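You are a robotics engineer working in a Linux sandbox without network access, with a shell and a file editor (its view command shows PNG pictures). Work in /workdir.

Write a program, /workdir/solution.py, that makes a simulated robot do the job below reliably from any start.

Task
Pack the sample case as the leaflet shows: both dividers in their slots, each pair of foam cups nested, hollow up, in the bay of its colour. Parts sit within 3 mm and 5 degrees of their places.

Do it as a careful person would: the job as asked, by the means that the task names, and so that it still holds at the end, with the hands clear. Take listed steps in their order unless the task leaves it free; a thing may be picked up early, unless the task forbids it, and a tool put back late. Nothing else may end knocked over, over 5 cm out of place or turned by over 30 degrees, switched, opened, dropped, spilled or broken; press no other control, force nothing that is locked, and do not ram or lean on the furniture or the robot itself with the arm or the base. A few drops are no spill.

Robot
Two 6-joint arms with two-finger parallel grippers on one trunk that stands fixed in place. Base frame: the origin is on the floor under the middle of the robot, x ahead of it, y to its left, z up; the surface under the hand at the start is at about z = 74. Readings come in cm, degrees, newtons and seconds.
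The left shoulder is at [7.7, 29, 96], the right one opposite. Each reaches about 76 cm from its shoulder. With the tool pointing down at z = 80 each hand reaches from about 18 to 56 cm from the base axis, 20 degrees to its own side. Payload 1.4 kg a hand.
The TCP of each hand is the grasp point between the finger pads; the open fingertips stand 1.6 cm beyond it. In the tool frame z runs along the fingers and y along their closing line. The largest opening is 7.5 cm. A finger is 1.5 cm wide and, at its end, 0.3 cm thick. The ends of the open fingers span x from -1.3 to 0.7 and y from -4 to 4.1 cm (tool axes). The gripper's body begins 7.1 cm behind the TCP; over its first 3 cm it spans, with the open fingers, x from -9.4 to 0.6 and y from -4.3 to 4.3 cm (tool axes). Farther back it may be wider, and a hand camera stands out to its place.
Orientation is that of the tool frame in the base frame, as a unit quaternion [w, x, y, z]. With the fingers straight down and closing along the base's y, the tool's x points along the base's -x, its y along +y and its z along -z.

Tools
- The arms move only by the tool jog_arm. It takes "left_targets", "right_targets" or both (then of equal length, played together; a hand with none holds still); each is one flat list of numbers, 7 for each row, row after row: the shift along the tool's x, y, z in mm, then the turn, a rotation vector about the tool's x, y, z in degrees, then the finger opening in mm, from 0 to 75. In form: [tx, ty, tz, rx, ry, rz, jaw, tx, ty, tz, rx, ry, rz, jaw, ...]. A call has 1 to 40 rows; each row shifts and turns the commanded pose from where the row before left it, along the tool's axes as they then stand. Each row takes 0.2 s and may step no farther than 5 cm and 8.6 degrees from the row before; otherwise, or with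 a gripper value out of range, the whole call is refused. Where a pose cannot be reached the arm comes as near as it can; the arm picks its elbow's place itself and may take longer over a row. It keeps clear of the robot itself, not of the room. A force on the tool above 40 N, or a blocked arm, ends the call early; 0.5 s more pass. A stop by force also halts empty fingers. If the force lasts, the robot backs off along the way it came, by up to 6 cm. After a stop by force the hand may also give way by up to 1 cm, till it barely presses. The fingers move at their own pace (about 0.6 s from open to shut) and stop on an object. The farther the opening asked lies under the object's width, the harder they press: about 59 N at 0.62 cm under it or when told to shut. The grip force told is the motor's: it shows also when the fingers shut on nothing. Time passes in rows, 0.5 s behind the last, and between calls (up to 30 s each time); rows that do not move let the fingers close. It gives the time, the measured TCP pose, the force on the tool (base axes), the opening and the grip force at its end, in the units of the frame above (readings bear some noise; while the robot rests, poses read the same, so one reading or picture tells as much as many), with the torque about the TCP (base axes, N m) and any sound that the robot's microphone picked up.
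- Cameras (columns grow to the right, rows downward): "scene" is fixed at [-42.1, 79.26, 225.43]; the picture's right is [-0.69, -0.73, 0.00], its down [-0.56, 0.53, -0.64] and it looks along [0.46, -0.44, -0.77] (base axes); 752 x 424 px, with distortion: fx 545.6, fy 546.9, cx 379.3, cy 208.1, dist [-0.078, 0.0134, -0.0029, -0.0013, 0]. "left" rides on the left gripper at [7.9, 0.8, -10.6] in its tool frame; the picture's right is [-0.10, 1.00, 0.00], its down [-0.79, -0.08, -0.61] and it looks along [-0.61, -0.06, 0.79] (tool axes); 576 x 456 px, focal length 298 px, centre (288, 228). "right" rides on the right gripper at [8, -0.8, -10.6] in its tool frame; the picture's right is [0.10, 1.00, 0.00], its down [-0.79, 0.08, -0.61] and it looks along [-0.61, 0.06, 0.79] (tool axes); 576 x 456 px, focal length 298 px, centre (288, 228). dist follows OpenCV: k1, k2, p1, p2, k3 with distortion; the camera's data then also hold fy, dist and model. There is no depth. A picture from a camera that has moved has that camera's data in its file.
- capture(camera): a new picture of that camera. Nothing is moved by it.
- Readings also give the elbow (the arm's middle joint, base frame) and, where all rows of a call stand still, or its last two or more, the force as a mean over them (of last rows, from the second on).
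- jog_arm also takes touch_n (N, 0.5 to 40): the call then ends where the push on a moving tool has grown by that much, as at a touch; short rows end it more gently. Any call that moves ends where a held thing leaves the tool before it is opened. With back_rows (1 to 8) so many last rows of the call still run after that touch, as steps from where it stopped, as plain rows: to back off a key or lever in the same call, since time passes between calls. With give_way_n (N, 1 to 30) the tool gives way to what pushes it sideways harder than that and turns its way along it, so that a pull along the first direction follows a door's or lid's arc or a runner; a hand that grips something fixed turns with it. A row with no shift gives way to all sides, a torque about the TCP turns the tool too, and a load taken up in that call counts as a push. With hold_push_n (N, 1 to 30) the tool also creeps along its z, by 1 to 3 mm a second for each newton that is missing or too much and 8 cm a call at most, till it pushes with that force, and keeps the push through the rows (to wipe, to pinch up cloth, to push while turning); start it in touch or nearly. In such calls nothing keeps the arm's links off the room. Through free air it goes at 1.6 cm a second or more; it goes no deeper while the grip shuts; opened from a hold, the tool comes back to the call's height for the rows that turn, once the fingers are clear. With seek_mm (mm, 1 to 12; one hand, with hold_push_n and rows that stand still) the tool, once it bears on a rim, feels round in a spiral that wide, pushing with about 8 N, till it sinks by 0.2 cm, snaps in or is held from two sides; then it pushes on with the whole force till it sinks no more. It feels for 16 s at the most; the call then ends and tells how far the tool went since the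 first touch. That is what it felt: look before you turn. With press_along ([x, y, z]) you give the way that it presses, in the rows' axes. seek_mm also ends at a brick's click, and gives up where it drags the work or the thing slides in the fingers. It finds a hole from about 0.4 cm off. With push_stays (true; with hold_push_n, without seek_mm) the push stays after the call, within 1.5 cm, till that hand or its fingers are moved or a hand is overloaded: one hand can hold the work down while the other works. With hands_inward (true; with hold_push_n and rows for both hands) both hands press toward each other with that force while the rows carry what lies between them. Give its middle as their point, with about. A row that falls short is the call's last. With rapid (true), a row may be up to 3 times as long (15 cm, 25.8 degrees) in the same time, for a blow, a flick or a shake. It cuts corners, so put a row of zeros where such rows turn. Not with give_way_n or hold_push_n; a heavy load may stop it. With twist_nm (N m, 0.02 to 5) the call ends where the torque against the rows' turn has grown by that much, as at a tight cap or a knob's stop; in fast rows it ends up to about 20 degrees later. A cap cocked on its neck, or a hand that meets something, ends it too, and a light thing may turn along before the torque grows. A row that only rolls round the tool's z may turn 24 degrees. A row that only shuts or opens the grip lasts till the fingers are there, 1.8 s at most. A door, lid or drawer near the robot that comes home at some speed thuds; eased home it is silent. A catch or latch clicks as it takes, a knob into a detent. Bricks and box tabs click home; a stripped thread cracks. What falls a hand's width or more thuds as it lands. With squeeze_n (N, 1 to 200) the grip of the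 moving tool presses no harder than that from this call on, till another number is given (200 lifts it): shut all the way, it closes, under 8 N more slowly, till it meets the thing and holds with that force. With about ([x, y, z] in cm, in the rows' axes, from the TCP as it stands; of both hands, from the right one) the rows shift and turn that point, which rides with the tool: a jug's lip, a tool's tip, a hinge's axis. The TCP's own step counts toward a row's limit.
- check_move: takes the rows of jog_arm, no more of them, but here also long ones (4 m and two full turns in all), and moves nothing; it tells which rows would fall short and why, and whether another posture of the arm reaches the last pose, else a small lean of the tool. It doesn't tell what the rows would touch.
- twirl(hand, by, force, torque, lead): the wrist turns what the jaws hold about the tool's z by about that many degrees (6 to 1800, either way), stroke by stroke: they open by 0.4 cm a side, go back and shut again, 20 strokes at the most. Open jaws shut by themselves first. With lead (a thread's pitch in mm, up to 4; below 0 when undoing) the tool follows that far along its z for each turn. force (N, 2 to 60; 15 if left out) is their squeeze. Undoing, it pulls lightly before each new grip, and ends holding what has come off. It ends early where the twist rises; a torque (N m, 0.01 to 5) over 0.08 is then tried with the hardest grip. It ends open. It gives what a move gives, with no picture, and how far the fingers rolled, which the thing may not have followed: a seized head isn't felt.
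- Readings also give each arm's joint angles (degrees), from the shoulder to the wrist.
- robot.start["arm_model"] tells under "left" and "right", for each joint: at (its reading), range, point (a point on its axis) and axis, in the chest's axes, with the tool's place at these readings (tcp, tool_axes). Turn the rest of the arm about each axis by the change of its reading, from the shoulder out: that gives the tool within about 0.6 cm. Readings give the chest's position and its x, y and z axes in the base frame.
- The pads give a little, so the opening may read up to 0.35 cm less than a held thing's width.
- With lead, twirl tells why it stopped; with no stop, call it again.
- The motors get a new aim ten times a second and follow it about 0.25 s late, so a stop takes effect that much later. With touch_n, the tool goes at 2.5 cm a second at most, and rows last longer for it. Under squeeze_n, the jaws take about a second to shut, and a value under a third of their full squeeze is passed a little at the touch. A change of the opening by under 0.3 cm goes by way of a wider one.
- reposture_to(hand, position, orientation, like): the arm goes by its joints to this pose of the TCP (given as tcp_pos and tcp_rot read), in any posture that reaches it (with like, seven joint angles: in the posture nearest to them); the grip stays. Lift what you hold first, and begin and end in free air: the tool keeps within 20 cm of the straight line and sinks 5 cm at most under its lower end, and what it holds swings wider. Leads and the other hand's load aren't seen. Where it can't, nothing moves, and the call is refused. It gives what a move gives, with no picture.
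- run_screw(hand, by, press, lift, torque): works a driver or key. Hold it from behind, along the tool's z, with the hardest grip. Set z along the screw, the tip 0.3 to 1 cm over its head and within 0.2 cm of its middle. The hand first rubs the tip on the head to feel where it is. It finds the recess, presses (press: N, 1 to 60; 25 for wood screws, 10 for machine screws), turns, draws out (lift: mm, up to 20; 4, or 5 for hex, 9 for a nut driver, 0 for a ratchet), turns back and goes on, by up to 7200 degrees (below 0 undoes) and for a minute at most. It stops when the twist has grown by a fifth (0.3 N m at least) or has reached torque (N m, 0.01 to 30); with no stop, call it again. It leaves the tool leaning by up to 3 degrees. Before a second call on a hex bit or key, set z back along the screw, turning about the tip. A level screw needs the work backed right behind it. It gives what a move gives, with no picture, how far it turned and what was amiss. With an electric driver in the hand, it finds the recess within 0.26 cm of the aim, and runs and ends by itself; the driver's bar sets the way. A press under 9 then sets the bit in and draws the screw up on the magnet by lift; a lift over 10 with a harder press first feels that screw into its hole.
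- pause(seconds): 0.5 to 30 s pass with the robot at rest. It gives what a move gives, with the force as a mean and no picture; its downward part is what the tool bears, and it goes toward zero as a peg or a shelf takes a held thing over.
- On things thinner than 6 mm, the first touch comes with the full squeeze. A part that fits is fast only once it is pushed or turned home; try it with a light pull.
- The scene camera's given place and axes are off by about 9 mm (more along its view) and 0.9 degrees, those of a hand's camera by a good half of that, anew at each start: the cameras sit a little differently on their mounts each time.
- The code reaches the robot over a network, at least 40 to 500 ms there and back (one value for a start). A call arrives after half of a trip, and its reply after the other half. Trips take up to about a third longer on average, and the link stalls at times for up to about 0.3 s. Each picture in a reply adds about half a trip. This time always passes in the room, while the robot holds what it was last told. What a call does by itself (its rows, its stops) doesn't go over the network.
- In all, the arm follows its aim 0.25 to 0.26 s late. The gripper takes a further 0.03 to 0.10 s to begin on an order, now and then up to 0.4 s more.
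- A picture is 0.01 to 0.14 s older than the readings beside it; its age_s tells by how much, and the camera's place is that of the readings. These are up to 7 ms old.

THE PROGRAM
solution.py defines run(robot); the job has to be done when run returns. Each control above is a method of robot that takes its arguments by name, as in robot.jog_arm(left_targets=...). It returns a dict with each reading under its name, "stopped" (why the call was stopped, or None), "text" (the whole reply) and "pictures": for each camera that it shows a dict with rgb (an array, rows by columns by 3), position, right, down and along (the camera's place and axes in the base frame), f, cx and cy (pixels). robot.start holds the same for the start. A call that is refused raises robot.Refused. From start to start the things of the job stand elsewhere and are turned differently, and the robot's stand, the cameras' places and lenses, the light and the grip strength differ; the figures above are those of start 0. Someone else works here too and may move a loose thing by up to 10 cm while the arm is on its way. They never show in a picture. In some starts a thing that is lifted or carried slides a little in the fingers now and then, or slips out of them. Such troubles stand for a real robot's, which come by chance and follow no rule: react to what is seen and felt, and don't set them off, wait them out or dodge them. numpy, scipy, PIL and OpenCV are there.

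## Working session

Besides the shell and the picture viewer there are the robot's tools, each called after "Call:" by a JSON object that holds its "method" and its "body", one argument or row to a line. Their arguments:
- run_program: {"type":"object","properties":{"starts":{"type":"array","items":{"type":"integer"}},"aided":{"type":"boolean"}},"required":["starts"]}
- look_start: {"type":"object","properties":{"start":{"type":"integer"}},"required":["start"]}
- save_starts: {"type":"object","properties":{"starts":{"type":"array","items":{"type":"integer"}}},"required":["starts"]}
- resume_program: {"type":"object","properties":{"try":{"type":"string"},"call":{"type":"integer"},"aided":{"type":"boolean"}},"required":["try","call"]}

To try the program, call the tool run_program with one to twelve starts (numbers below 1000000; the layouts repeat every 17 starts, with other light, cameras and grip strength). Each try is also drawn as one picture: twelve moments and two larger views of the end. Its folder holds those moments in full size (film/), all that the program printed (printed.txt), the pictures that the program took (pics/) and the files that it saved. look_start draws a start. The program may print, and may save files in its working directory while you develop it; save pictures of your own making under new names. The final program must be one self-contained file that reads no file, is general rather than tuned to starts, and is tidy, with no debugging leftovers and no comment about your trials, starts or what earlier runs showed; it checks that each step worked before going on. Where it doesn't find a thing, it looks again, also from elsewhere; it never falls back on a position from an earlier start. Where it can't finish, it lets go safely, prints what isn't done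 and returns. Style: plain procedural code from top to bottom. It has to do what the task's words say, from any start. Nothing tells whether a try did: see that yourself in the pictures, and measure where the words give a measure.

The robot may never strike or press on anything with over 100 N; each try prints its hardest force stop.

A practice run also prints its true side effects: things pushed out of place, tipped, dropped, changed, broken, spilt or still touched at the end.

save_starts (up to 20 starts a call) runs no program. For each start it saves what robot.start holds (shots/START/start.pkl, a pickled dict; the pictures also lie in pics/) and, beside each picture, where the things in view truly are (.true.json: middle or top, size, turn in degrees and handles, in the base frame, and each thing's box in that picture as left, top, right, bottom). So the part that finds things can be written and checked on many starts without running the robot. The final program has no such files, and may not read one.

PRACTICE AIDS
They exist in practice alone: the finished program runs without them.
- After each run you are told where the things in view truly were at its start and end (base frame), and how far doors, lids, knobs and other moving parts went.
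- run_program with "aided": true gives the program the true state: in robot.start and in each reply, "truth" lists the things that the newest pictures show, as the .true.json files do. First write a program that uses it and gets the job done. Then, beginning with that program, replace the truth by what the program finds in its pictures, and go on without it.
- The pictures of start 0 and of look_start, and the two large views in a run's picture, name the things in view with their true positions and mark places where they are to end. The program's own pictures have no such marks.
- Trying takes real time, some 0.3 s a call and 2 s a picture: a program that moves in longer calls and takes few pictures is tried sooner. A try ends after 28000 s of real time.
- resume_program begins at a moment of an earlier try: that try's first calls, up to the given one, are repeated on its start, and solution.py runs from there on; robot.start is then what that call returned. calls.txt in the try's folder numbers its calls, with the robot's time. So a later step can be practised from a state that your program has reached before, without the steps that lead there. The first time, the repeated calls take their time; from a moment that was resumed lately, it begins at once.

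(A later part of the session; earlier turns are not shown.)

```bash
cd /workdir/dev; cat p4_see.py p5_plan.py
```

```text
# ---------------------------------------------------------------- pictures

GREY, GAMMA = np.ones(3) / 3, 2.2
# How many pixels away edges are sought in the successive rounds of a fit.
NARROW, BROAD = (8, 6, 4, 3, 2, 2), (22, 14, 9, 6, 4, 3, 2, 2)
COLOUR_AXES = np.array([GREY, [1.0, -1.0, 0.0], [0.4, 0.4, -0.8]])


def project(view, points):
    c = apply(inverse(view['pose']), points)
    return c[..., :2] / np.maximum(c[..., 2:], 0.5) * view['f'] + view['centre']


def sample(image, uv):
    flat = np.asarray(uv, np.float32).reshape(-1, uv.shape[-2], 2)
    values = cv2.remap(image, flat[..., 0], flat[..., 1], cv2.INTER_LINEAR, borderMode=cv2.BORDER_REPLICATE)
    return values.reshape(uv.shape[:-1] + image.shape[2:])


def make_view(world, arm, picture):
    """A hand camera's picture with its true pose and the mask of the pixels that the hands leave free."""
    read = camera_pose(picture) @ inverse(arm['seat'])
    image = cv2.GaussianBlur(picture['rgb'].astype(np.float32) ** GAMMA, (0, 0), 0.7) ** (1 / GAMMA)
    view = dict(image=image, f=picture['f'], centre=np.array([picture['cx'], picture['cy']]) - 0.5, read=read,
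                pose=true_tool(arm, read) @ camera_seat(arm), discs=arm.get('discs'))
    mask = np.zeros(picture['rgb'].shape[:2], np.uint8)
    mask[[0, -1]] = mask[:, [0, -1]] = 1
    for each in world['arms']:
        T = true_tool(each, read if each is arm else None)
        pieces = [np.vstack([finger_section(z, each['width'], side) for z in pair])
                  for side in (-1, 1) for pair in zip(FINGER[:-1, 0], FINGER[1:, 0])]
        pieces.append(corners([5.3, 4.6, 2.3]) + [-4.6, 0, -8])
        for piece in pieces:
            points = apply(T, piece)
            if each is arm or apply(inverse(view['pose']), points)[:, 2].min() > 2:
                cv2.fillConvexPoly(mask, cv2.convexHull(np.round(project(view, points)).astype(np.int32)), 1)
    view['free'] = (1 - cv2.dilate(mask, np.ones((7, 7), np.uint8))).astype(np.float32)
    return view


def look(world, arm):
    return make_view(world, arm, arm['robot'].capture(camera=arm['hand'])['pictures'][arm['hand']])


def is_held(thing):
    return 'hand' in (thing['carrier'] or ())


def place_of(thing, case=None):
    """Where a thing is taken to be now; it may ride with a hand or with the case, for which a pose can be given."""
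    carrier = thing['carrier']
    if carrier is None:
        return thing['pose']
    return (true_tool(carrier) if is_held(thing) else carrier['pose'] if case is None else case) @ thing['pose']


def put(thing, T, carrier=None):
    thing.update(carrier=carrier, pose=np.eye(4))
    thing['pose'] = inverse(place_of(thing)) @ T


def solids(world, without=(), case=None):
    """The known things as boxes (pose, half size) and cups (pose)."""
    case = world['case']['pose'] if case is None else case
    boxes = [] if case is None else [(case @ T, half) for T, half in WALLS + RIBS]
    things = [t for t in world['things'] if t['pose'] is not None and not any(t is other for other in without)]
    boxes += [(place_of(t, case), PLATE) for t in things if t['kind'] == 'divider']
    return boxes, [place_of(t, case) for t in things if t['kind'] == 'cup']


def in_sight(view, points, boxes=(), cups=()):
    """Which points are in the picture, and not behind a hand, a box or a cup."""
    eye = view['pose'][:3, 3]
    seen = ((points - eye) @ view['pose'][:3, 2] > 2) & (sample(view['free'], project(view, points)) > 0.9)
    for T, half in boxes:
        a = apply(inverse(T), points)
        t = (np.array([-1, 1])[:, None, None] * (half - 0.03) - a) / (apply(inverse(T), eye) - a + 1e-9)
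        near, far = t.min(0).max(1), t.max(0).min(1)
        seen &= (near > far) | (far < 0) | (near > 1)
    for T in cups:
        a = apply(inverse(T), points)
        d = apply(inverse(T), eye) - a + 1e-9
        for radius, z in CUP_OUTSIDE[1:]:
            t = (z - a[:, 2]) / d[:, 2]
            seen &= (t < 0) | (t > 1) | (length(a[:, :2] + t[:, None] * d[:, :2]) > radius + 0.15)
    return seen


def visible(view, edges, boxes=(), cups=()):
    return edges[in_sight(view, edges[:, :3], boxes, cups)] if len(edges) else edges


def tone(rgb):
    """Brightness (logarithmic) and two tints, scaled so that shading counts little."""
    c = rgb @ COLOUR_AXES.T
    return np.concatenate([0.5 * np.log(c[..., :1] + 20), 1.5 * c[..., 1:] / (c[..., :1] + 30)], axis=-1)


def match_edges(view, edges, reach, key=None, inside=None):
    """The picture's edge next to each sample: a rise of the colour mix `key` toward the marked side, or else any
    change of colour, the more readily where the marked side has the tone `inside`."""
    uv = project(view, edges[:, :3])
    along = unit(project(view, edges[:, :3] + 0.01 * edges[:, 3:6]) - uv)
    normal = np.c_[-along[:, 1], along[:, 0]]
    normal[((project(view, edges[:, :3] + 0.01 * edges[:, 6:9]) - uv) * normal).sum(1) < 0] *= -1
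    s = np.arange(-reach - 2, reach + 2.01, 0.5)
    line = uv[:, None] + s[:, None] * normal[:, None]
    profile = sum(sample(view['image'], line + k * along[:, None]) for k in (-1.2, 0, 1.2)) / 3
    level = profile.mean((1, 2))[:, None, None] + 1e-3
    # An edge is chosen by its slope as pictured, and located by its slope in linear light, where blur is even.
    steps = np.array([profile / (level + 20), (profile / level) ** GAMMA])
    steps = steps[:, :, 2:] - steps[:, :, :-2]
    slope, linear = length(steps @ COLOUR_AXES.T) if key is None else steps @ key
    before, here, after = slope[:, 2:-4], slope[:, 3:-3], slope[:, 4:-2]
    score = np.sqrt(np.clip(here, 0, 0.1)) * ((here >= after) & (here > before) & (here > 0.015))
    score = score * np.exp(-(s[4:-4] / reach) ** 2)
    if inside is not None:
        score = score / (1 + (length(tone(profile[:, 8:]) - inside) / 0.2) ** 2)
    i, k = np.arange(len(uv)), score.argmax(1) + 3
    for _ in range(2):
        k = k + linear[i[:, None], k[:, None] + [-1, 0, 1]].argmax(1) - 1
    a, b, c = linear[i, k - 1], linear[i, k], linear[i, k + 1]
    return s[k + 1] + np.clip(0.25 * (a - c) / np.minimum(a - 2 * b + c, -1e-6), -0.25, 0.25), normal, score.max(1) > 0


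def loose(distance, angle):
    """Weight that lets a pose stray by about these cm and degrees (numbers or triples)."""
    return np.diag(1 / np.r_[np.broadcast_to(distance, 3), np.broadcast_to(angle, 3)])


def hinged(T, frame, distance, angle):
    """Like loose, for a thing at T, but counted at the origin of `frame` and along its axes."""
    lever = np.radians(np.cross(np.eye(3), frame[:3, 3] - T[:3, 3])).T
    axes = frame[:3, :3].T
    return loose(distance, angle) @ np.block([[axes, axes @ lever], [np.zeros((3, 3)), axes]])


def fit_edges(T, views, outline, reaches, weight):
    """Refine the pose T so that outline(T, view, reach), a list of (edges, key, inside), lies on the pictures' edges.
    `weight` ties it to where it began. Gives the pose, the information in it, the count and the share of the samples
    that were met, and that share for the direction in which it is least."""
    expected, tie = T, weight.T @ weight
    for reach in reaches:
        rows = [np.zeros((0, 9))]
        for view in views:
            for edges, key, inside in outline(T, view, reach):
                if len(edges):
                    miss, normal, found = match_edges(view, edges, reach, key, inside)
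                    c = apply(inverse(view['pose']), edges[:, :3])
                    pull = np.c_[normal, -(normal * c[:, :2]).sum(1) / c[:, 2]] * view['f'] / c[:, 2:]
                    pull = pull @ view['pose'][:3, :3].T
                    rows.append(np.c_[pull, np.radians(np.cross(edges[:, :3] - T[:3, 3], pull)),
                                      np.where(found, miss, 1e3), edges[:, 3:5]])
        slopes, misses, directions = np.split(np.vstack(rows), [6, 7], axis=1)
        misses, step = misses[:, 0], np.zeros(6)
        for scale in np.array([0.5, 0.35, 0.25, 0.2, 0.2]) * max(reach, 2.5):
            trust = (misses < 1e3) / (1 + ((misses - slopes @ step) / scale) ** 2) / max(1, reach / 3) ** 2
            information = slopes.T @ (slopes * trust[:, None])
            step = np.linalg.solve(information + tie, slopes.T @ (trust * misses) + tie @ offset(expected, T))
        T = nudged(T, step)
    met = np.abs(misses - slopes @ step) < np.maximum(0.6, 0.03 * length(slopes[:, :3]))
    ratio = np.linalg.solve(directions.T @ directions + 8 * np.eye(2), directions[met].T @ directions[met] + 5 * np.eye(2))
    return dict(pose=T, information=information, count=met.sum(), share=met.sum() / max(len(met), 1),
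                least=np.linalg.eigvals(ratio).real.min())


def gradients(view):
    return [cv2.Sobel(tone(view['image']).astype(np.float32), -1, *order) / 8 for order in ((1, 0), (0, 1))]


def search(view, layers, yaws, count, span=48, cell=0.4):
    """The likeliest level poses (z = 0) of a shape, given as layers of edges that each lie at one height."""
    slopes = gradients(view)
    ahead = view['pose'][:3, 3] + 25 * view['pose'][:3, :3] @ [0, -0.4, 1]
    steps = np.arange(-span, span, cell)
    x, y = np.meshgrid(ahead[0] + steps, ahead[1] + steps)
    scores = np.zeros((len(yaws),) + x.shape, np.float32)
    for edges in layers:
        points = stack(x, y, edges[0, 2])
        uv = project(view, points)
        du, dv = [sample(slope, uv) for slope in slopes]
        gx, gy = [du * d[..., :1] + dv * d[..., 1:] for d in np.gradient(uv, axis=(1, 0))]
        power = (du ** 2 + dv ** 2).sum(-1)
        field = ((gx + 1j * gy) ** 2).sum(-1) / ((gx ** 2 + gy ** 2).sum(-1) + 1e-12) * power / (power + 0.012 ** 2)
        field *= sample(view['free'], uv) * ((points - view['pose'][:3, 3]) @ view['pose'][:3, 2] > 5)
        for score, yaw in zip(scores, yaws):
            turned = moved_edges(turn(z=yaw), edges)
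            middle = int(np.abs(turned[:, :2]).max() / cell) + 3
            kernel = np.zeros((2 * middle + 1,) * 2, complex)
            column, row = np.round(turned[:, :2].T / cell).astype(int) + middle
            np.add.at(kernel, (row, column), -(turned[:, 3] + 1j * turned[:, 4]) ** 2)
            for part in (np.real, np.imag):
                score += cv2.filter2D(part(field).astype(np.float32), -1, cv2.GaussianBlur(part(kernel), (0, 0), 0.8))
    best, which, found = scores.max(0), scores.argmax(0), []
    for _ in range(count):
        k = np.unravel_index(best.argmax(), best.shape)
        found.append((float(best[k]), shift(x[k], y[k]) @ turn(z=yaws[which[k]])))
        best[np.hypot(x - x[k], y - y[k]) < 2] = -np.inf
    return found


# ---------------------------------------------------------------- the case

def fit_case(world, view, T, reaches, weight):
    """Fit the case by its cards, its rim and the tops of the dividers that are packed."""
    def outline(T, view, reach):
        hiding = solids(world, case=T)
        parts = [(visible(view, moved_edges(T, edges), *hiding), key, None) for edges, key in
                 ((FLOOR_EDGES, GREY), (INNER_RIM, GREY), (OUTER_RIM, GREY if reach > 2 else None))]
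        for thing in world['things'][:2]:
            if thing['packed']:
                edges = visible(view, top_edges(place_of(thing, T), view), *hiding)
                parts.append((edges, DIVIDERS[thing['name']]['key'] if reach > 2 else None, None))
        return parts
    return fit_edges(T, [view], outline, reaches, weight)


def disc_tones(view, T):
    """The tone of the colour disc in each bay of the empty case, or NaN where it does not show."""
    tones = np.full((len(BAYS), 3), np.nan)
    for k, bay in enumerate(BAYS):
        points = apply(T, ring(2, FLOOR, 16) + bay + [DISC_SHIFT, 0, 0])
        points = points[in_sight(view, points, [(T @ wall, half) for wall, half in WALLS])]
        if len(points) > 8:
            tones[k] = np.median(tone(sample(view['image'], project(view, points))), axis=0)
    return tones


def search_case(world, view, aim_error):
    """The best fit of the case anywhere in the picture; the camera's aim may be off by aim_error degrees."""
    guesses = []
    for x, y in set(itertools.product((-aim_error, 0, aim_error), repeat=2)):
        aimed = nudged(view['pose'], [0, 0, 0, x, y, 0])
        for score, T in search(dict(view, pose=aimed), [FLOOR_EDGES, np.vstack([OUTER_RIM, INNER_RIM])], np.arange(-36, 37, 4), 3):
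            guesses.append((score, view['pose'] @ inverse(aimed) @ T))
    guesses.sort(key=lambda guess: -guess[0])
    weight = loose([2, 2, 0.3 + aim_error], [0.5 + aim_error, 0.5 + aim_error, 4])
    fits = [fit_case(world, view, T, (10, 7, 5, 3, 2, 2), weight) for _, T in guesses[:5]]
    return max(fits, key=lambda fit: fit['count'] * fit['share'])


# ---------------------------------------------------------------- keeping clear

# Balls (x, y, z, radius) around the gripper's body, the wrist and the camera, in the tool frame.
HAND_BALLS = np.array([[x, y, -7.9, 1.25] for x in np.linspace(-8.7, -0.1, 6) for y in (-3.5, 3.5)]
                      + [[x, y, -9, 2.0] for x in (-8.4, -4.6, -0.9) for y in (-3.3, 0, 3.3)]
                      + [[-4.4, 0, -11.5, 4], [-4.4, 0, -14, 4], [-4.4, 0, -16.6, 4.5],
                         [2, 0, -11.5, 2], [5, 0, -11.5, 2], [8.3, 0, -11.2, 3]])
PLATFORM = (shift(4.3, 0, 7.9), np.array([12, 44, 3.2]))
# The space kept free for the leaflet behind the case and for the room's walls beside the table, from the case.
SURROUNDINGS = [(shift(13.5, 0, -0.8) @ turn(y=24) @ shift(10, 0, 14), np.array([10, 35, 17.5])),
                (shift(0, 88, 0), np.array([90, 20, 90])), (shift(0, -88, 0), np.array([90, 20, 90]))]
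CLUTTER_TOP = 5.5


def partner(world, arm):
    return next(each for each in world['arms'] if each is not arm)


def arm_balls(arm, T):
    """Centres and radii of balls that cover the hand's body and the arm's links at the true tool pose T."""
    _, places, axes = skeleton(arm, posture(arm, inverse(mounting(arm)) @ T))
    shares = np.array([[0, 0.5, 0.5], [0, 1, 0], [0.25, 0.75, 0], [0.5, 0.5, 0], [0.75, 0.25, 0], [1, 0, 0]])
    links = np.concatenate([shares @ places, places[..., 2:, :] + 4.2 * axes[..., 1:, :]], axis=-2)
    links = links @ mounting(arm)[:3, :3].T + mounting(arm)[:3, 3]
    return (np.concatenate([apply(T, HAND_BALLS[:, :3]), links], axis=-2),
            np.r_[HAND_BALLS[:, 3], 5, 5, 5, 5, 5, 6.5, 4.5])


def finger_points(width):
    heights = np.r_[np.arange(TIP, -1.6, -0.15), -2, -2.7, -3.5, -4.1, -4.7, -6]
    return np.vstack([finger_section(z, width, side) for z in heights for side in (-1, 1)])


def distance_to(points, boxes=(), cups=(), floor=0.0):
    """Signed distance from each point to the nearest solid; cups count as filled."""
    distance = points[..., 2] - floor
    for T, half in boxes:
        out = np.abs(apply(inverse(T), points)) - half
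        distance = np.minimum(distance, length(np.maximum(out, 0)) + np.minimum(out.max(-1), 0))
    for T in cups:
        local = apply(inverse(T), points)
        distance = np.minimum(distance, np.maximum(length(local - CUP_BALL * UP) - CUP_BALL, local[..., 2] - CUP_TOP))
    return distance


def clearance(world, arm, T, width, touched=(), floor=0.0, load=None):
    """Least gap between the arm at each pose T and all that stands around. The fingers may meet the things `touched`;
    `load` are points in the tool frame that go along."""
    balls, radii = arm_balls(arm, T)
    fine = apply(T, finger_points(width) if load is None else np.vstack([finger_points(width), load]))
    fixed = [(world['platform'] @ PLATFORM[0], PLATFORM[1])] + [(world['home'] @ S, half) for S, half in SURROUNDINGS]
    boxes, cups = solids(world, [arm['thing'], *touched])
    gap = distance_to(fine, boxes + fixed, cups, floor).min(-1)
    boxes, cups = solids(world, [arm['thing']])
    gap = np.minimum(gap, (distance_to(balls, boxes + fixed, cups, floor) - radii).min(-1))
    # The robot itself shuns its platform by the readings, not by the true pose.
    read = reading_for(arm, T)
    gap = np.minimum(gap, distance_to(apply(read, finger_points(width)[::5]), [PLATFORM], floor=-50).min(-1) + 0.3)
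    as_read = distance_to(apply(read, HAND_BALLS[:, :3]), [PLATFORM], floor=-50) - HAND_BALLS[:, 3]
    return np.minimum(gap, as_read.min(-1))


def all_balls(arm, T):
    """Like arm_balls, with small balls on the fingers and on what they hold."""
    balls, radii = arm_balls(arm, T)
    points = finger_points(arm['width'])[::13]
    if arm['thing'] is not None:
        points = np.vstack([points, apply(arm['thing']['pose'], SKIN[arm['thing']['kind']][::2])])
    return np.concatenate([balls, apply(T, points)], axis=-2), np.r_[radii, np.ones(len(points))]


def partner_gap(world, arm, T, other_at=None):
    other = partner(world, arm)
    (near, radii), (far, far_radii) = all_balls(arm, T), all_balls(other, true_tool(other) if other_at is None else other_at)
    return (length(near[..., None, :] - far) - radii[:, None] - far_radii).min((-1, -2)) - 2.5


def airborne_gap(world, arm, T):
    """Clearance of the arm with its load when it has to stay above everything on the table."""
    thing = arm['thing']
    load = None if thing is None else apply(thing['pose'], SKIN[thing['kind']])
    gap = clearance(world, arm, T, max(arm['width'], 1), floor=CLUTTER_TOP, load=load)
    return np.minimum(gap, partner_gap(world, arm, T)) - world['doubt']


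def effort(arm, reads):
    return length((posture(arm, reads) - posture(arm, arm['read'])) * [1, 1, 1, 0.6, 0.6, 0.4])


def level_ways(arm, goal):
    """Rows of joint angles that carry the held thing straight to the goal without tipping it, turning either way."""
    hold = arm['thing']['pose']
    start, end = true_tool(arm, np.array([arm['read'], goal])) @ hold
    step = offset(end, start)
    ways = []
    for extra in (0, -360):
        steps = np.linspace(0, 1, 25)[:, None] * (step + np.r_[0, 0, 0, extra * unit(step[3:])])
        reads = reading_for(arm, nudged(start, steps) @ inverse(hold))
        if joint_room(arm, reads).min() > 1 and np.abs(np.diff(posture(arm, reads), axis=0)).max() < 30:
            ways.append(posture(arm, reads))
    return ways


def routes(world, arm, goal):
    """One row of poses after another that takes the arm through free air to the pose `goal` as read."""
    ends = posture(arm, np.array([arm['read'], goal]))
    needed = min(0.6, airborne_gap(world, arm, true_tool(arm, np.array([arm['read'], goal]))).min() - 0.1)
    random = np.random.default_rng(0)
    ways = ([] if arm['thing'] is None else level_ways(arm, goal)) + [ends]
    for size in np.linspace(0.15, 1, 120):
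        bend = size * (random.normal(size=6) * [10, 12, 15, 15, 15, 10] - [0, 20, 0, 0, 0, 0])
        inner = np.linspace(*ends, 7)[[1, 5]] + bend
        ways.append(np.vstack([ends[0], np.clip(inner, arm['limits'][:, 0] + 3, arm['limits'][:, 1] - 3), ends[1]]))
    for way in ways:
        path = sweep(arm, way)
        if airborne_gap(world, arm, true_tool(arm, path)).min() >= needed:
            yield path


def travel(world, arm, choices, jaw=None):
    """Go through free air to the first of the true tool poses that there is a way to. Tells whether there was one."""
    goals = reading_for(arm, np.reshape(choices, (-1, 4, 4)))
    for goal in goals[joint_room(arm, goals) > 0.5][:5]:
        for path in itertools.islice(routes(world, arm, goal), 3):
            if robot_agrees(arm, path):
                firmly(jog(arm, path, jaw, rest=1))
                return True
    return False


def best_first(world, arm, poses, penalty=0.0, room=5.0):
    """Those of the poses in free air that the arm can take, the cheapest first."""
    reads = reading_for(arm, poses)
    cost = penalty + effort(arm, reads) / 100
    order = np.argsort(np.where(joint_room(arm, reads) > room, cost, np.inf))[:(joint_room(arm, reads) > room).sum()]
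    for k in range(0, len(order), 60):
        some = poses[order[k:k + 60]]
        free = airborne_gap(world, arm, some) > 0.7
        if free.any():
            return some[free]
    return poses[:0]


def viewpoints(arm, target, distance, slant, yaw, twist=0.0):
    """Tool poses that show the target in the free upper part of the picture, slanting from above toward yaw."""
    ray = arm['seat'][:3, :3] @ unit([0, -0.4, 1])
    aimed = tool_at(*target, yaw, slant - np.degrees(np.arctan2(-ray[0], ray[2])))
    back = np.multiply.outer(distance, ray) + arm['seat'][:3, 3]
    return aimed @ turn(*np.multiply.outer(ray, twist)) @ pose(np.eye(3), -back)


def park(world, arm):
    """Fold the arm out to its own side, clear of the other one's work."""
    if arm.get('parked') is not arm['read']:
        x, y, z, pitch = grid([20, 24], [34, 38, 42, 46], [20, 23], [5, 15])
        poses = tool_at(x, arm['side'] * y, z, arm['side'] * 2 * (y - 34), pitch)
        if not travel(world, arm, best_first(world, arm, poses, -y)):
            raise Trouble(f"the {arm['hand']} arm cannot get out of the way")
        arm['parked'] = arm['read']


def take_over(world, arm):
    park(world, partner(world, arm))
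```

```bash
cd /workdir/dev; cat p6_calib.py p7_find.py
```

```text
# ---------------------------------------------------------------- learning the arms' flaws from the case

def convincing(fit, count=120):
    return fit['share'] > 0.6 and fit['count'] > count


def sighting(arm, view, fit):
    """What one picture of the case says: the reading, the case as the camera saw it, and the weight of that."""
    spread = np.linalg.inv(fit['information'] + 1e-6 * np.eye(6)) + np.linalg.inv(loose(0.06, 0.12) ** 2)
    return dict(arm=arm, view=view, read=view['read'], seen=inverse(view['pose']) @ fit['pose'],
                weight=np.linalg.cholesky(np.linalg.inv(spread)).T, discs=disc_tones(view, fit['pose']))


def calibrate(world, sightings):
    """Fit both arms' flaws and the case's place to the sightings. Gives the worst misfit, in standard deviations."""
    def adopt(values):
        world['case']['pose'] = shift(*values[:2]) @ turn(z=values[2])
        misfits = []
        for arm, flaws in zip(world['arms'], values[3:].reshape(2, -1)):
            arm['flaws'] = FLAW_USUAL + FLAW_SPREAD * flaws
            own = [s for s in sightings if s['arm'] is arm]
            if own:
                read, seen, weight = [np.array([s[key] for s in own]) for key in ('read', 'seen', 'weight')]
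                miss = offset(true_tool(arm, read) @ camera_seat(arm) @ seen, world['case']['pose'])
                misfits.append(np.einsum('nij,nj->ni', weight, miss).ravel())
            if arm['tips'] is not None:
                misfits.append((apply(camera_seat(arm), arm['tips']) - TIP * UP) / 0.03)
        return np.concatenate(misfits)

    case = world['case']['pose']
    start = np.r_[case[:2, 3], heading(case), *[(arm['flaws'] - FLAW_USUAL) / FLAW_SPREAD for arm in world['arms']]]
    best = least_squares(lambda values: np.r_[adopt(values), values[3:]], start, max_nfev=5).x
    return np.abs(adopt(best)).max()


def measure_tips(arm, sightings):
    """Note where, counted from the camera, the pictures show the middle between the open fingertips."""
    views = [dict(s['view'], pose=camera_seat(arm)) for s in sightings if s['arm'] is arm]
    fit = fit_edges(np.eye(4), views, lambda T, view, reach: [(moved_edges(T, FINGER_EDGES), -GREY, None)],
                    (14, 10, 7, 5, 3, 2, 2), hinged(np.eye(4), shift(z=1), 0.5, 0.1))
    log('tips', arm['hand'], offset(fit['pose'], np.eye(4)), fit['count'], fit['share'])
    arm['tips'] = apply(inverse(camera_seat(arm)) @ fit['pose'], TIP * UP) if convincing(fit) else None


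def first_sighting(world, arm):
    """Look for the case from one high viewpoint after another."""
    for x, y in itertools.product((44, 56, 34), (0, 18, -18)):
        distance, slant, yaw = grid([36, 40, 44], [25, 32, 39, 46], np.arange(-60, 61, 10))
        target = [x, y, 0] if world['case']['pose'] is None else world['case']['pose'][:3, 3] + [x - 44, y, 0]
        choices = best_first(world, arm, viewpoints(arm, target, distance, slant, yaw), (distance + slant) / 30)
        if not travel(world, arm, choices, jaw=10 * WIDE):
            continue
        view = look(world, arm)
        fit = search_case(world, view, 4)
        if convincing(fit, 250):
            if world['case']['pose'] is None:
                world['home'] = world['case']['pose'] = levelled(fit['pose'])
            return sighting(arm, view, fit)
    raise Trouble('the case is not to be seen')


def further_sighting(world, arm, sightings):
    """See the case from the posture that differs most from those so far."""
    distance, slant, yaw, twist = grid([24, 29, 34], [5, 18, 31, 44], np.arange(-180, 180, 15), [-40, -20, 0, 20, 40])
    poses = viewpoints(arm, world['case']['pose'][:3, 3], distance, slant, yaw, twist)
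    earlier = posture(arm, np.array([s['read'] for s in sightings if s['arm'] is arm]))
    novelty = length((posture(arm, poses)[:, None] - earlier) * [2, 1.5, 1, 1, 1, 0.5]).min(1)
    if not travel(world, arm, best_first(world, arm, poses, -np.minimum(novelty, 45 * len(earlier)), room=10)):
        return []
    view = look(world, arm)
    fit = fit_case(world, view, world['case']['pose'], (10, 7, 5, 3, 2, 2), loose(1.5, 3))
    if not convincing(fit, 200):
        fit = search_case(world, view, 3)
    return [sighting(arm, view, fit)] if convincing(fit, 200) else []


def learn_arms(world):
    """Calibrate both arms on the case and on their own fingers; begin anew if the pictures disagree, as when the case is moved meanwhile."""
    for attempt in range(3):
        sightings = []
        for arm, count in zip(world['arms'] * 2, (6, 7, 1)):
            take_over(world, arm)
            for _ in range(count):
                known = sum(s['arm'] is arm for s in sightings)
                world['doubt'] = 2.5 if known < 3 else 1.0
                sightings += further_sighting(world, arm, sightings) if known else [first_sighting(world, arm)]
                misfit = calibrate(world, sightings)
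                if attempt == 0 and misfit < 5:
                    world['home'] = world['case']['pose']
                log('calib', arm['hand'], len(sightings), misfit, world['case']['pose'][:2, 3], heading(world['case']['pose']))
        for arm in world['arms']:
            measure_tips(arm, sightings)
        if calibrate(world, sightings) < 5 and len(sightings) >= 11 and all(arm['tips'] is not None for arm in world['arms']):
            left, right = [apply(mounting(arm), arm['base']) - arm['base'] for arm in world['arms']]
            world.update(doubt=0.0, platform=shift(*(left + right) / 2) @ turn(z=right[0] - left[0]))
            for arm in world['arms']:
                arm['discs'] = np.nanmedian([s['discs'] for s in sightings if s['arm'] is arm], axis=0)
            return
    raise Trouble('the pictures of the case do not agree with each other')


def make_world(robot):
    return dict(arms=[make_arm(robot, hand) for hand in HANDS], case=dict(pose=None), things=[], home=shift(38),
                platform=np.eye(4), doubt=2.5)


# ---------------------------------------------------------------- finding cups and dividers

# For each divider: the colour mix that rises toward it, its tint, and its heading in the case.
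DIVIDERS = {'blue': dict(key=np.array([-0.7, -0.3, 1.0]), tint=[-0.5, -0.9], yaw=90),
            'yellow': dict(key=np.array([0.5, 0.5, -1.0]), tint=[0.25, 0.9], yaw=0)}


def bowl_points(x, y):
    return stack(x, y, np.interp(np.hypot(x, y), *CUP_INSIDE.T))


def through_mouth(points, eye):
    """Which points inside a cup can be seen from the eye, both in the cup's frame."""
    rise = eye[..., 2:] - points[..., 2:]
    crossing = points + (eye - points) * (CUP_TOP - points[..., 2:]) / np.where(np.abs(rise) < 1e-6, 1e-6, rise)
    return (length(crossing[..., :2]) < CUP_RADIUS - 0.2) & (eye[..., 2] > CUP_TOP)


def cup_tone(view, T, boxes=(), cups=()):
    """The usual tone of the inside of a cup at T, or None where too little of it shows."""
    points = bowl_points(*np.vstack([ring(r, 0, 24) for r in (2, 3, 4)])[:, :2].T)
    points = apply(T, points[through_mouth(points, apply(inverse(T), view['pose'][:3, 3]))])
    points = points[in_sight(view, points, boxes, cups)] if len(points) else points
    return np.median(tone(sample(view['image'], project(view, points))), axis=0) if len(points) > 8 else None


def cup_edges(T, view):
    """A cup's outline along its rim and along its wall, the borders of its stripe, and the soft edge of its near rim."""
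    eye = apply(inverse(T), view['pose'][:3, 3])
    uv = project(view, apply(T, CUP_HULL))
    hull = CUP_HULL[cv2.convexHull(uv.astype(np.float32), returnPoints=False)[:, 0]]
    ahead = np.roll(hull, -1, 0) - hull
    long = length(ahead) > 0.9
    points = np.vstack([hull, hull[long] + ahead[long] / 2])
    outline = np.c_[points, unit(np.vstack([np.cross(UP, hull), ahead[long]])), 2.3 * UP - points]
    on_rim = points[:, 2] > CUP_TOP - 0.01
    stripe = []
    for side in (-1, 1):
        line = bowl_points(np.arange(-4.65, 4.7, 0.3), side * STRIPE)
        rows = np.c_[line, unit(np.gradient(line, axis=0)), np.tile([0, side, 0], (len(line), 1))]
        stripe.append(rows[through_mouth(line, eye)])
    near = CUP_RIM[length(CUP_RIM[:, None, :3] - points[on_rim]).min(1, initial=9) > 0.3]
    return [moved_edges(T, edges) for edges in (outline[on_rim], outline[~on_rim], np.vstack(stripe), near)]


def fit_cup(world, views, T, weight, cup=None, reaches=NARROW):
    """Fit a cup. One that is nested shows no wall of its own, so that its near rim has to stand in."""
    boxes, known = solids(world, [cup])
    cups = [other for other in known if length(other[:3, 3] - T[:3, 3]) > 5]
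    nested = cup is not None and any(length(other[:3, 3] - T[:3, 3]) < 2.5 for other in known)

    def outline(T, view, reach):
        rim, wall, stripe, near = [visible(view, edges, boxes, cups) for edges in cup_edges(T, view)]
        inside = cup_tone(view, T, boxes, cups)
        parts = [(rim, None, inside), (stripe, None, inside)]
        if reach < (5 if nested else 3):
            parts.append((near, None, inside))
        if reach < 10 and not nested:
            parts.append((wall, None, None))
        return parts
    fit = fit_edges(T, views, outline, reaches, weight)
    fit['tone'] = cup_tone(views[0], fit['pose'], boxes, cups)
    fit['stripe'] = stripe_contrast(views[0], fit['pose'])
    return fit


def stripe_contrast(view, T):
    """How well the picture shows a stripe where a cup at T would have it."""
    x = np.arange(-4.2, 4.3, 0.6)
    lines = [bowl_points(x, y) for y in (0, -1, 1)]
    eye = apply(inverse(T), view['pose'][None, :3, 3])
    uv = [project(view, apply(T, line)) for line in lines]
    seen = through_mouth(lines[0], eye) & (sample(view['free'], uv[0]) > 0.9)
    middle, left, right = [tone(sample(view['image'], each)) for each in uv]
    contrast = np.minimum(length(middle - left), length(middle - right)) - 0.7 * length(left - right)
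    return (np.clip(contrast, 0, 0.3) * seen).sum(-1) / (seen.sum(-1) + 2)


def good_cup(fit, count=45, share=0.7):
    return fit['share'] > share and fit['count'] > count and fit['stripe'] > 0.025 and fit['tone'] is not None


def cup_near(world, view, T, cup=None):
    """The best fit of a cup whose rim appears about where that of a level cup at T would."""
    tilt, toward, yaw = grid([0, 14, 28], np.radians(np.arange(0, 360, 45)), np.arange(0, 180, 4))
    rim = shift(z=CUP_TOP - 0.4)
    poses = T @ rim @ turn(tilt * np.cos(toward), tilt * np.sin(toward)) @ turn(z=yaw) @ inverse(rim)
    contrast = stripe_contrast(view, poses)
    fits = []
    while len(fits) < 5 and contrast.max() > 0.015 and not any(good_cup(f) and f['share'] > 0.85 for f in fits):
        k = np.argmax(contrast * ((tilt == 0) | bool(fits)))
        fits.append(fit_cup(world, [view], poses[k], loose([2, 2, 0.7], [12, 12, 10]), cup))
        contrast[(tilt == tilt[k]) & ((toward == toward[k]) | (tilt == 0))] = 0
    return max(fits, key=lambda fit: fit['share'] * good_cup(fit), default=None)


def fallen_cup(world, view, spot):
    """The best fit of a cup that has fallen onto something near the spot and leans far over, or None."""
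    du, dv = gradients(view)
    field = ((du + 1j * dv) ** 2).sum(-1) / ((du ** 2 + dv ** 2).sum(-1) + 0.012 ** 2) * view['free']
    field = cv2.GaussianBlur(np.dstack([field.real, field.imag]), (0, 0), 1.8)
    x, y, z = grid(np.arange(-5.5, 5.6, 0.5), np.arange(-5.5, 5.6, 0.5), [4.5, 6, 7.5])
    guesses = []
    for tilt, toward in itertools.product((20, 33, 46, 59), np.radians(np.arange(0, 360, 20))):
        poses = pose(turn(tilt * np.cos(toward), tilt * np.sin(toward))[:3, :3], spot + stack(x, y, z)) @ shift(z=-CUP_TOP)
        uv = project(view, apply(poses, CUP_RIM[::3, :3]))
        along = unit(np.roll(uv, 1, 1) - np.roll(uv, -1, 1)) @ [1, -1j]
        support = -(sample(field, uv) @ [1, 1j] * along ** 2).real.mean(1)
        turned = poses[support.argmax()] @ turn(z=np.arange(0, 180, 4))
        contrast = stripe_contrast(view, turned)
        guesses.append((support.max() * np.sqrt(min(contrast.max(), 0.12)), turned[contrast.argmax()]))
    guesses.sort(key=lambda guess: -guess[0])
    fits = [fit_cup(world, [view], T, loose(1, 8), None, (12,) + NARROW) for score, T in guesses[:6] if score > 0.05]
    log('   fallen', spot, [round(float(g[0]), 2) for g in guesses[:6]], [(int(f['count']), round(float(f['share']), 2), round(float(f['stripe']), 3), int(tilt_of(f['pose']))) for f in fits])
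    return max(filter(good_cup, fits), key=lambda fit: fit['share'] * fit['count'], default=None)


def cups_in(world, view):
    """Fits of all the cups that stand in the picture."""
    found = []
    for score, T in search(view, [CUP_RIM], [0], 10):
        if score > 14 and all(length(T[:2, 3] - fit['pose'][:2, 3]) > 6 for fit in found):
            fit = cup_near(world, view, T)
            if fit and good_cup(fit) and -1.5 < fit['pose'][2, 3] < 5:
                found.append(fit)
    return found


def divider_edges(T, view):
    """The edges of a divider's outline and of its upper face, each marked toward the inside."""
    eye = apply(inverse(T), view['pose'][:3, 3])
    upper = np.argmax(np.abs(T[2, :3]))
    pixels = 2 * PLATE[[1, 2, 1]] * np.abs(eye) / (eye @ eye) * view['f']
    facing = (np.abs(eye) > PLATE) & ((pixels > 7) | [True, upper == 1, True])
    edges = []
    for axis, a, b in itertools.permutations(range(3)):
        for sa, sb in itertools.product((-1, 1), repeat=2):
            front, beside = facing[a] and sa * eye[a] > 0, facing[b] and sb * eye[b] > 0
            if front and (not beside or a == upper and pixels[a] > 4):
                start = PLATE * (sa * np.eye(3)[a] + sb * np.eye(3)[b] - np.eye(3)[axis])
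                step = (0.5, 0.1, 0.25)[axis]
                edges.append(edge(start, start + 2 * PLATE * np.eye(3)[axis], -sb * np.eye(3)[b], step))
    return moved_edges(T, np.vstack(edges))


def top_edges(T, view):
    edges = divider_edges(T, view)
    return edges[apply(inverse(T), edges[:, :3])[:, 2] > PLATE[2] - 0.15]


def top_shows(world, view, T, divider):
    """Whether the picture has the divider's upper edge just where it would be at T."""
    edges = visible(view, top_edges(T, view), *solids(world, [divider]))
    if len(edges) < 20:
        return False
    miss, _, found = match_edges(view, edges, 2, DIVIDERS[divider['name']]['key'])
    return np.mean(found & (np.abs(miss) < 1.25)) > 0.7


def fit_divider(world, views, T, weight, divider, reaches=(10, 7, 5, 3, 2, 2)):
    boxes, cups = solids(world, [divider])

    def outline(T, view, reach):
        key = DIVIDERS[divider['name']]['key'] if reach > 2 else None
        return [(visible(view, divider_edges(T, view), boxes, cups), key, None)]
    return fit_edges(T, views, outline, reaches, weight)


def good_divider(fit, count=50):
    return fit['share'] > 0.7 and fit['count'] > count


def divider_colour(view, divider):
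    """How strongly each pixel has the divider's colour."""
    along = unit(DIVIDERS[divider['name']]['tint'])
    tint = tone(view['image'])[..., 1:] - view['discs'][3, 1:]
    return np.clip(tint @ along - 2 * np.abs(tint @ [along[1], -along[0]]) - 0.22, 0, 0.2).astype(np.float32)


def divider_in(world, view, divider):
    """The best fit of the divider, standing or lying with both its ends in the picture, or None."""
    colour = divider_colour(view, divider)
    fits = []
    for middle in (shift(z=PLATE[2]), shift(z=PLATE[1]) @ turn(x=90)):
        top = np.abs(middle[:3, :3] @ PLATE) * [[1, 1, 2], [-1, 1, 2], [-1, -1, 2], [1, -1, 2], [1, 1, 2]]
        outline = np.vstack([edge(a, b, UP) for a, b in zip(top, top[1:])])
        for score, T in search(dict(view, image=np.dstack([300 * colour] * 3)), [outline], np.arange(0, 180, 3), 3):
            if score < 10 or apply(inverse(world['home']), T[:3, 3])[0] > CASE_OUT + 2:
                continue
            T = T @ middle
            fit = fit_divider(world, [view], T, hinged(T, T, [1.5, 0.7, 0.3], [0.3, 0.5, 3]), divider)
            face = apply(fit['pose'], stack(*grid(np.linspace(-10.7, 10.7, 12), [0], [0.5, 2])))
            seen = in_sight(view, face, *solids(world, [divider]))
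            coloured = seen & (sample(colour, project(view, face)) > 0)
            if good_divider(fit) and coloured[:2].any() and coloured[-2:].any() and coloured.sum() > 0.6 * seen.sum():
                fits.append(fit)
    return max(fits, key=lambda fit: fit['count'] * fit['share'], default=None)
```

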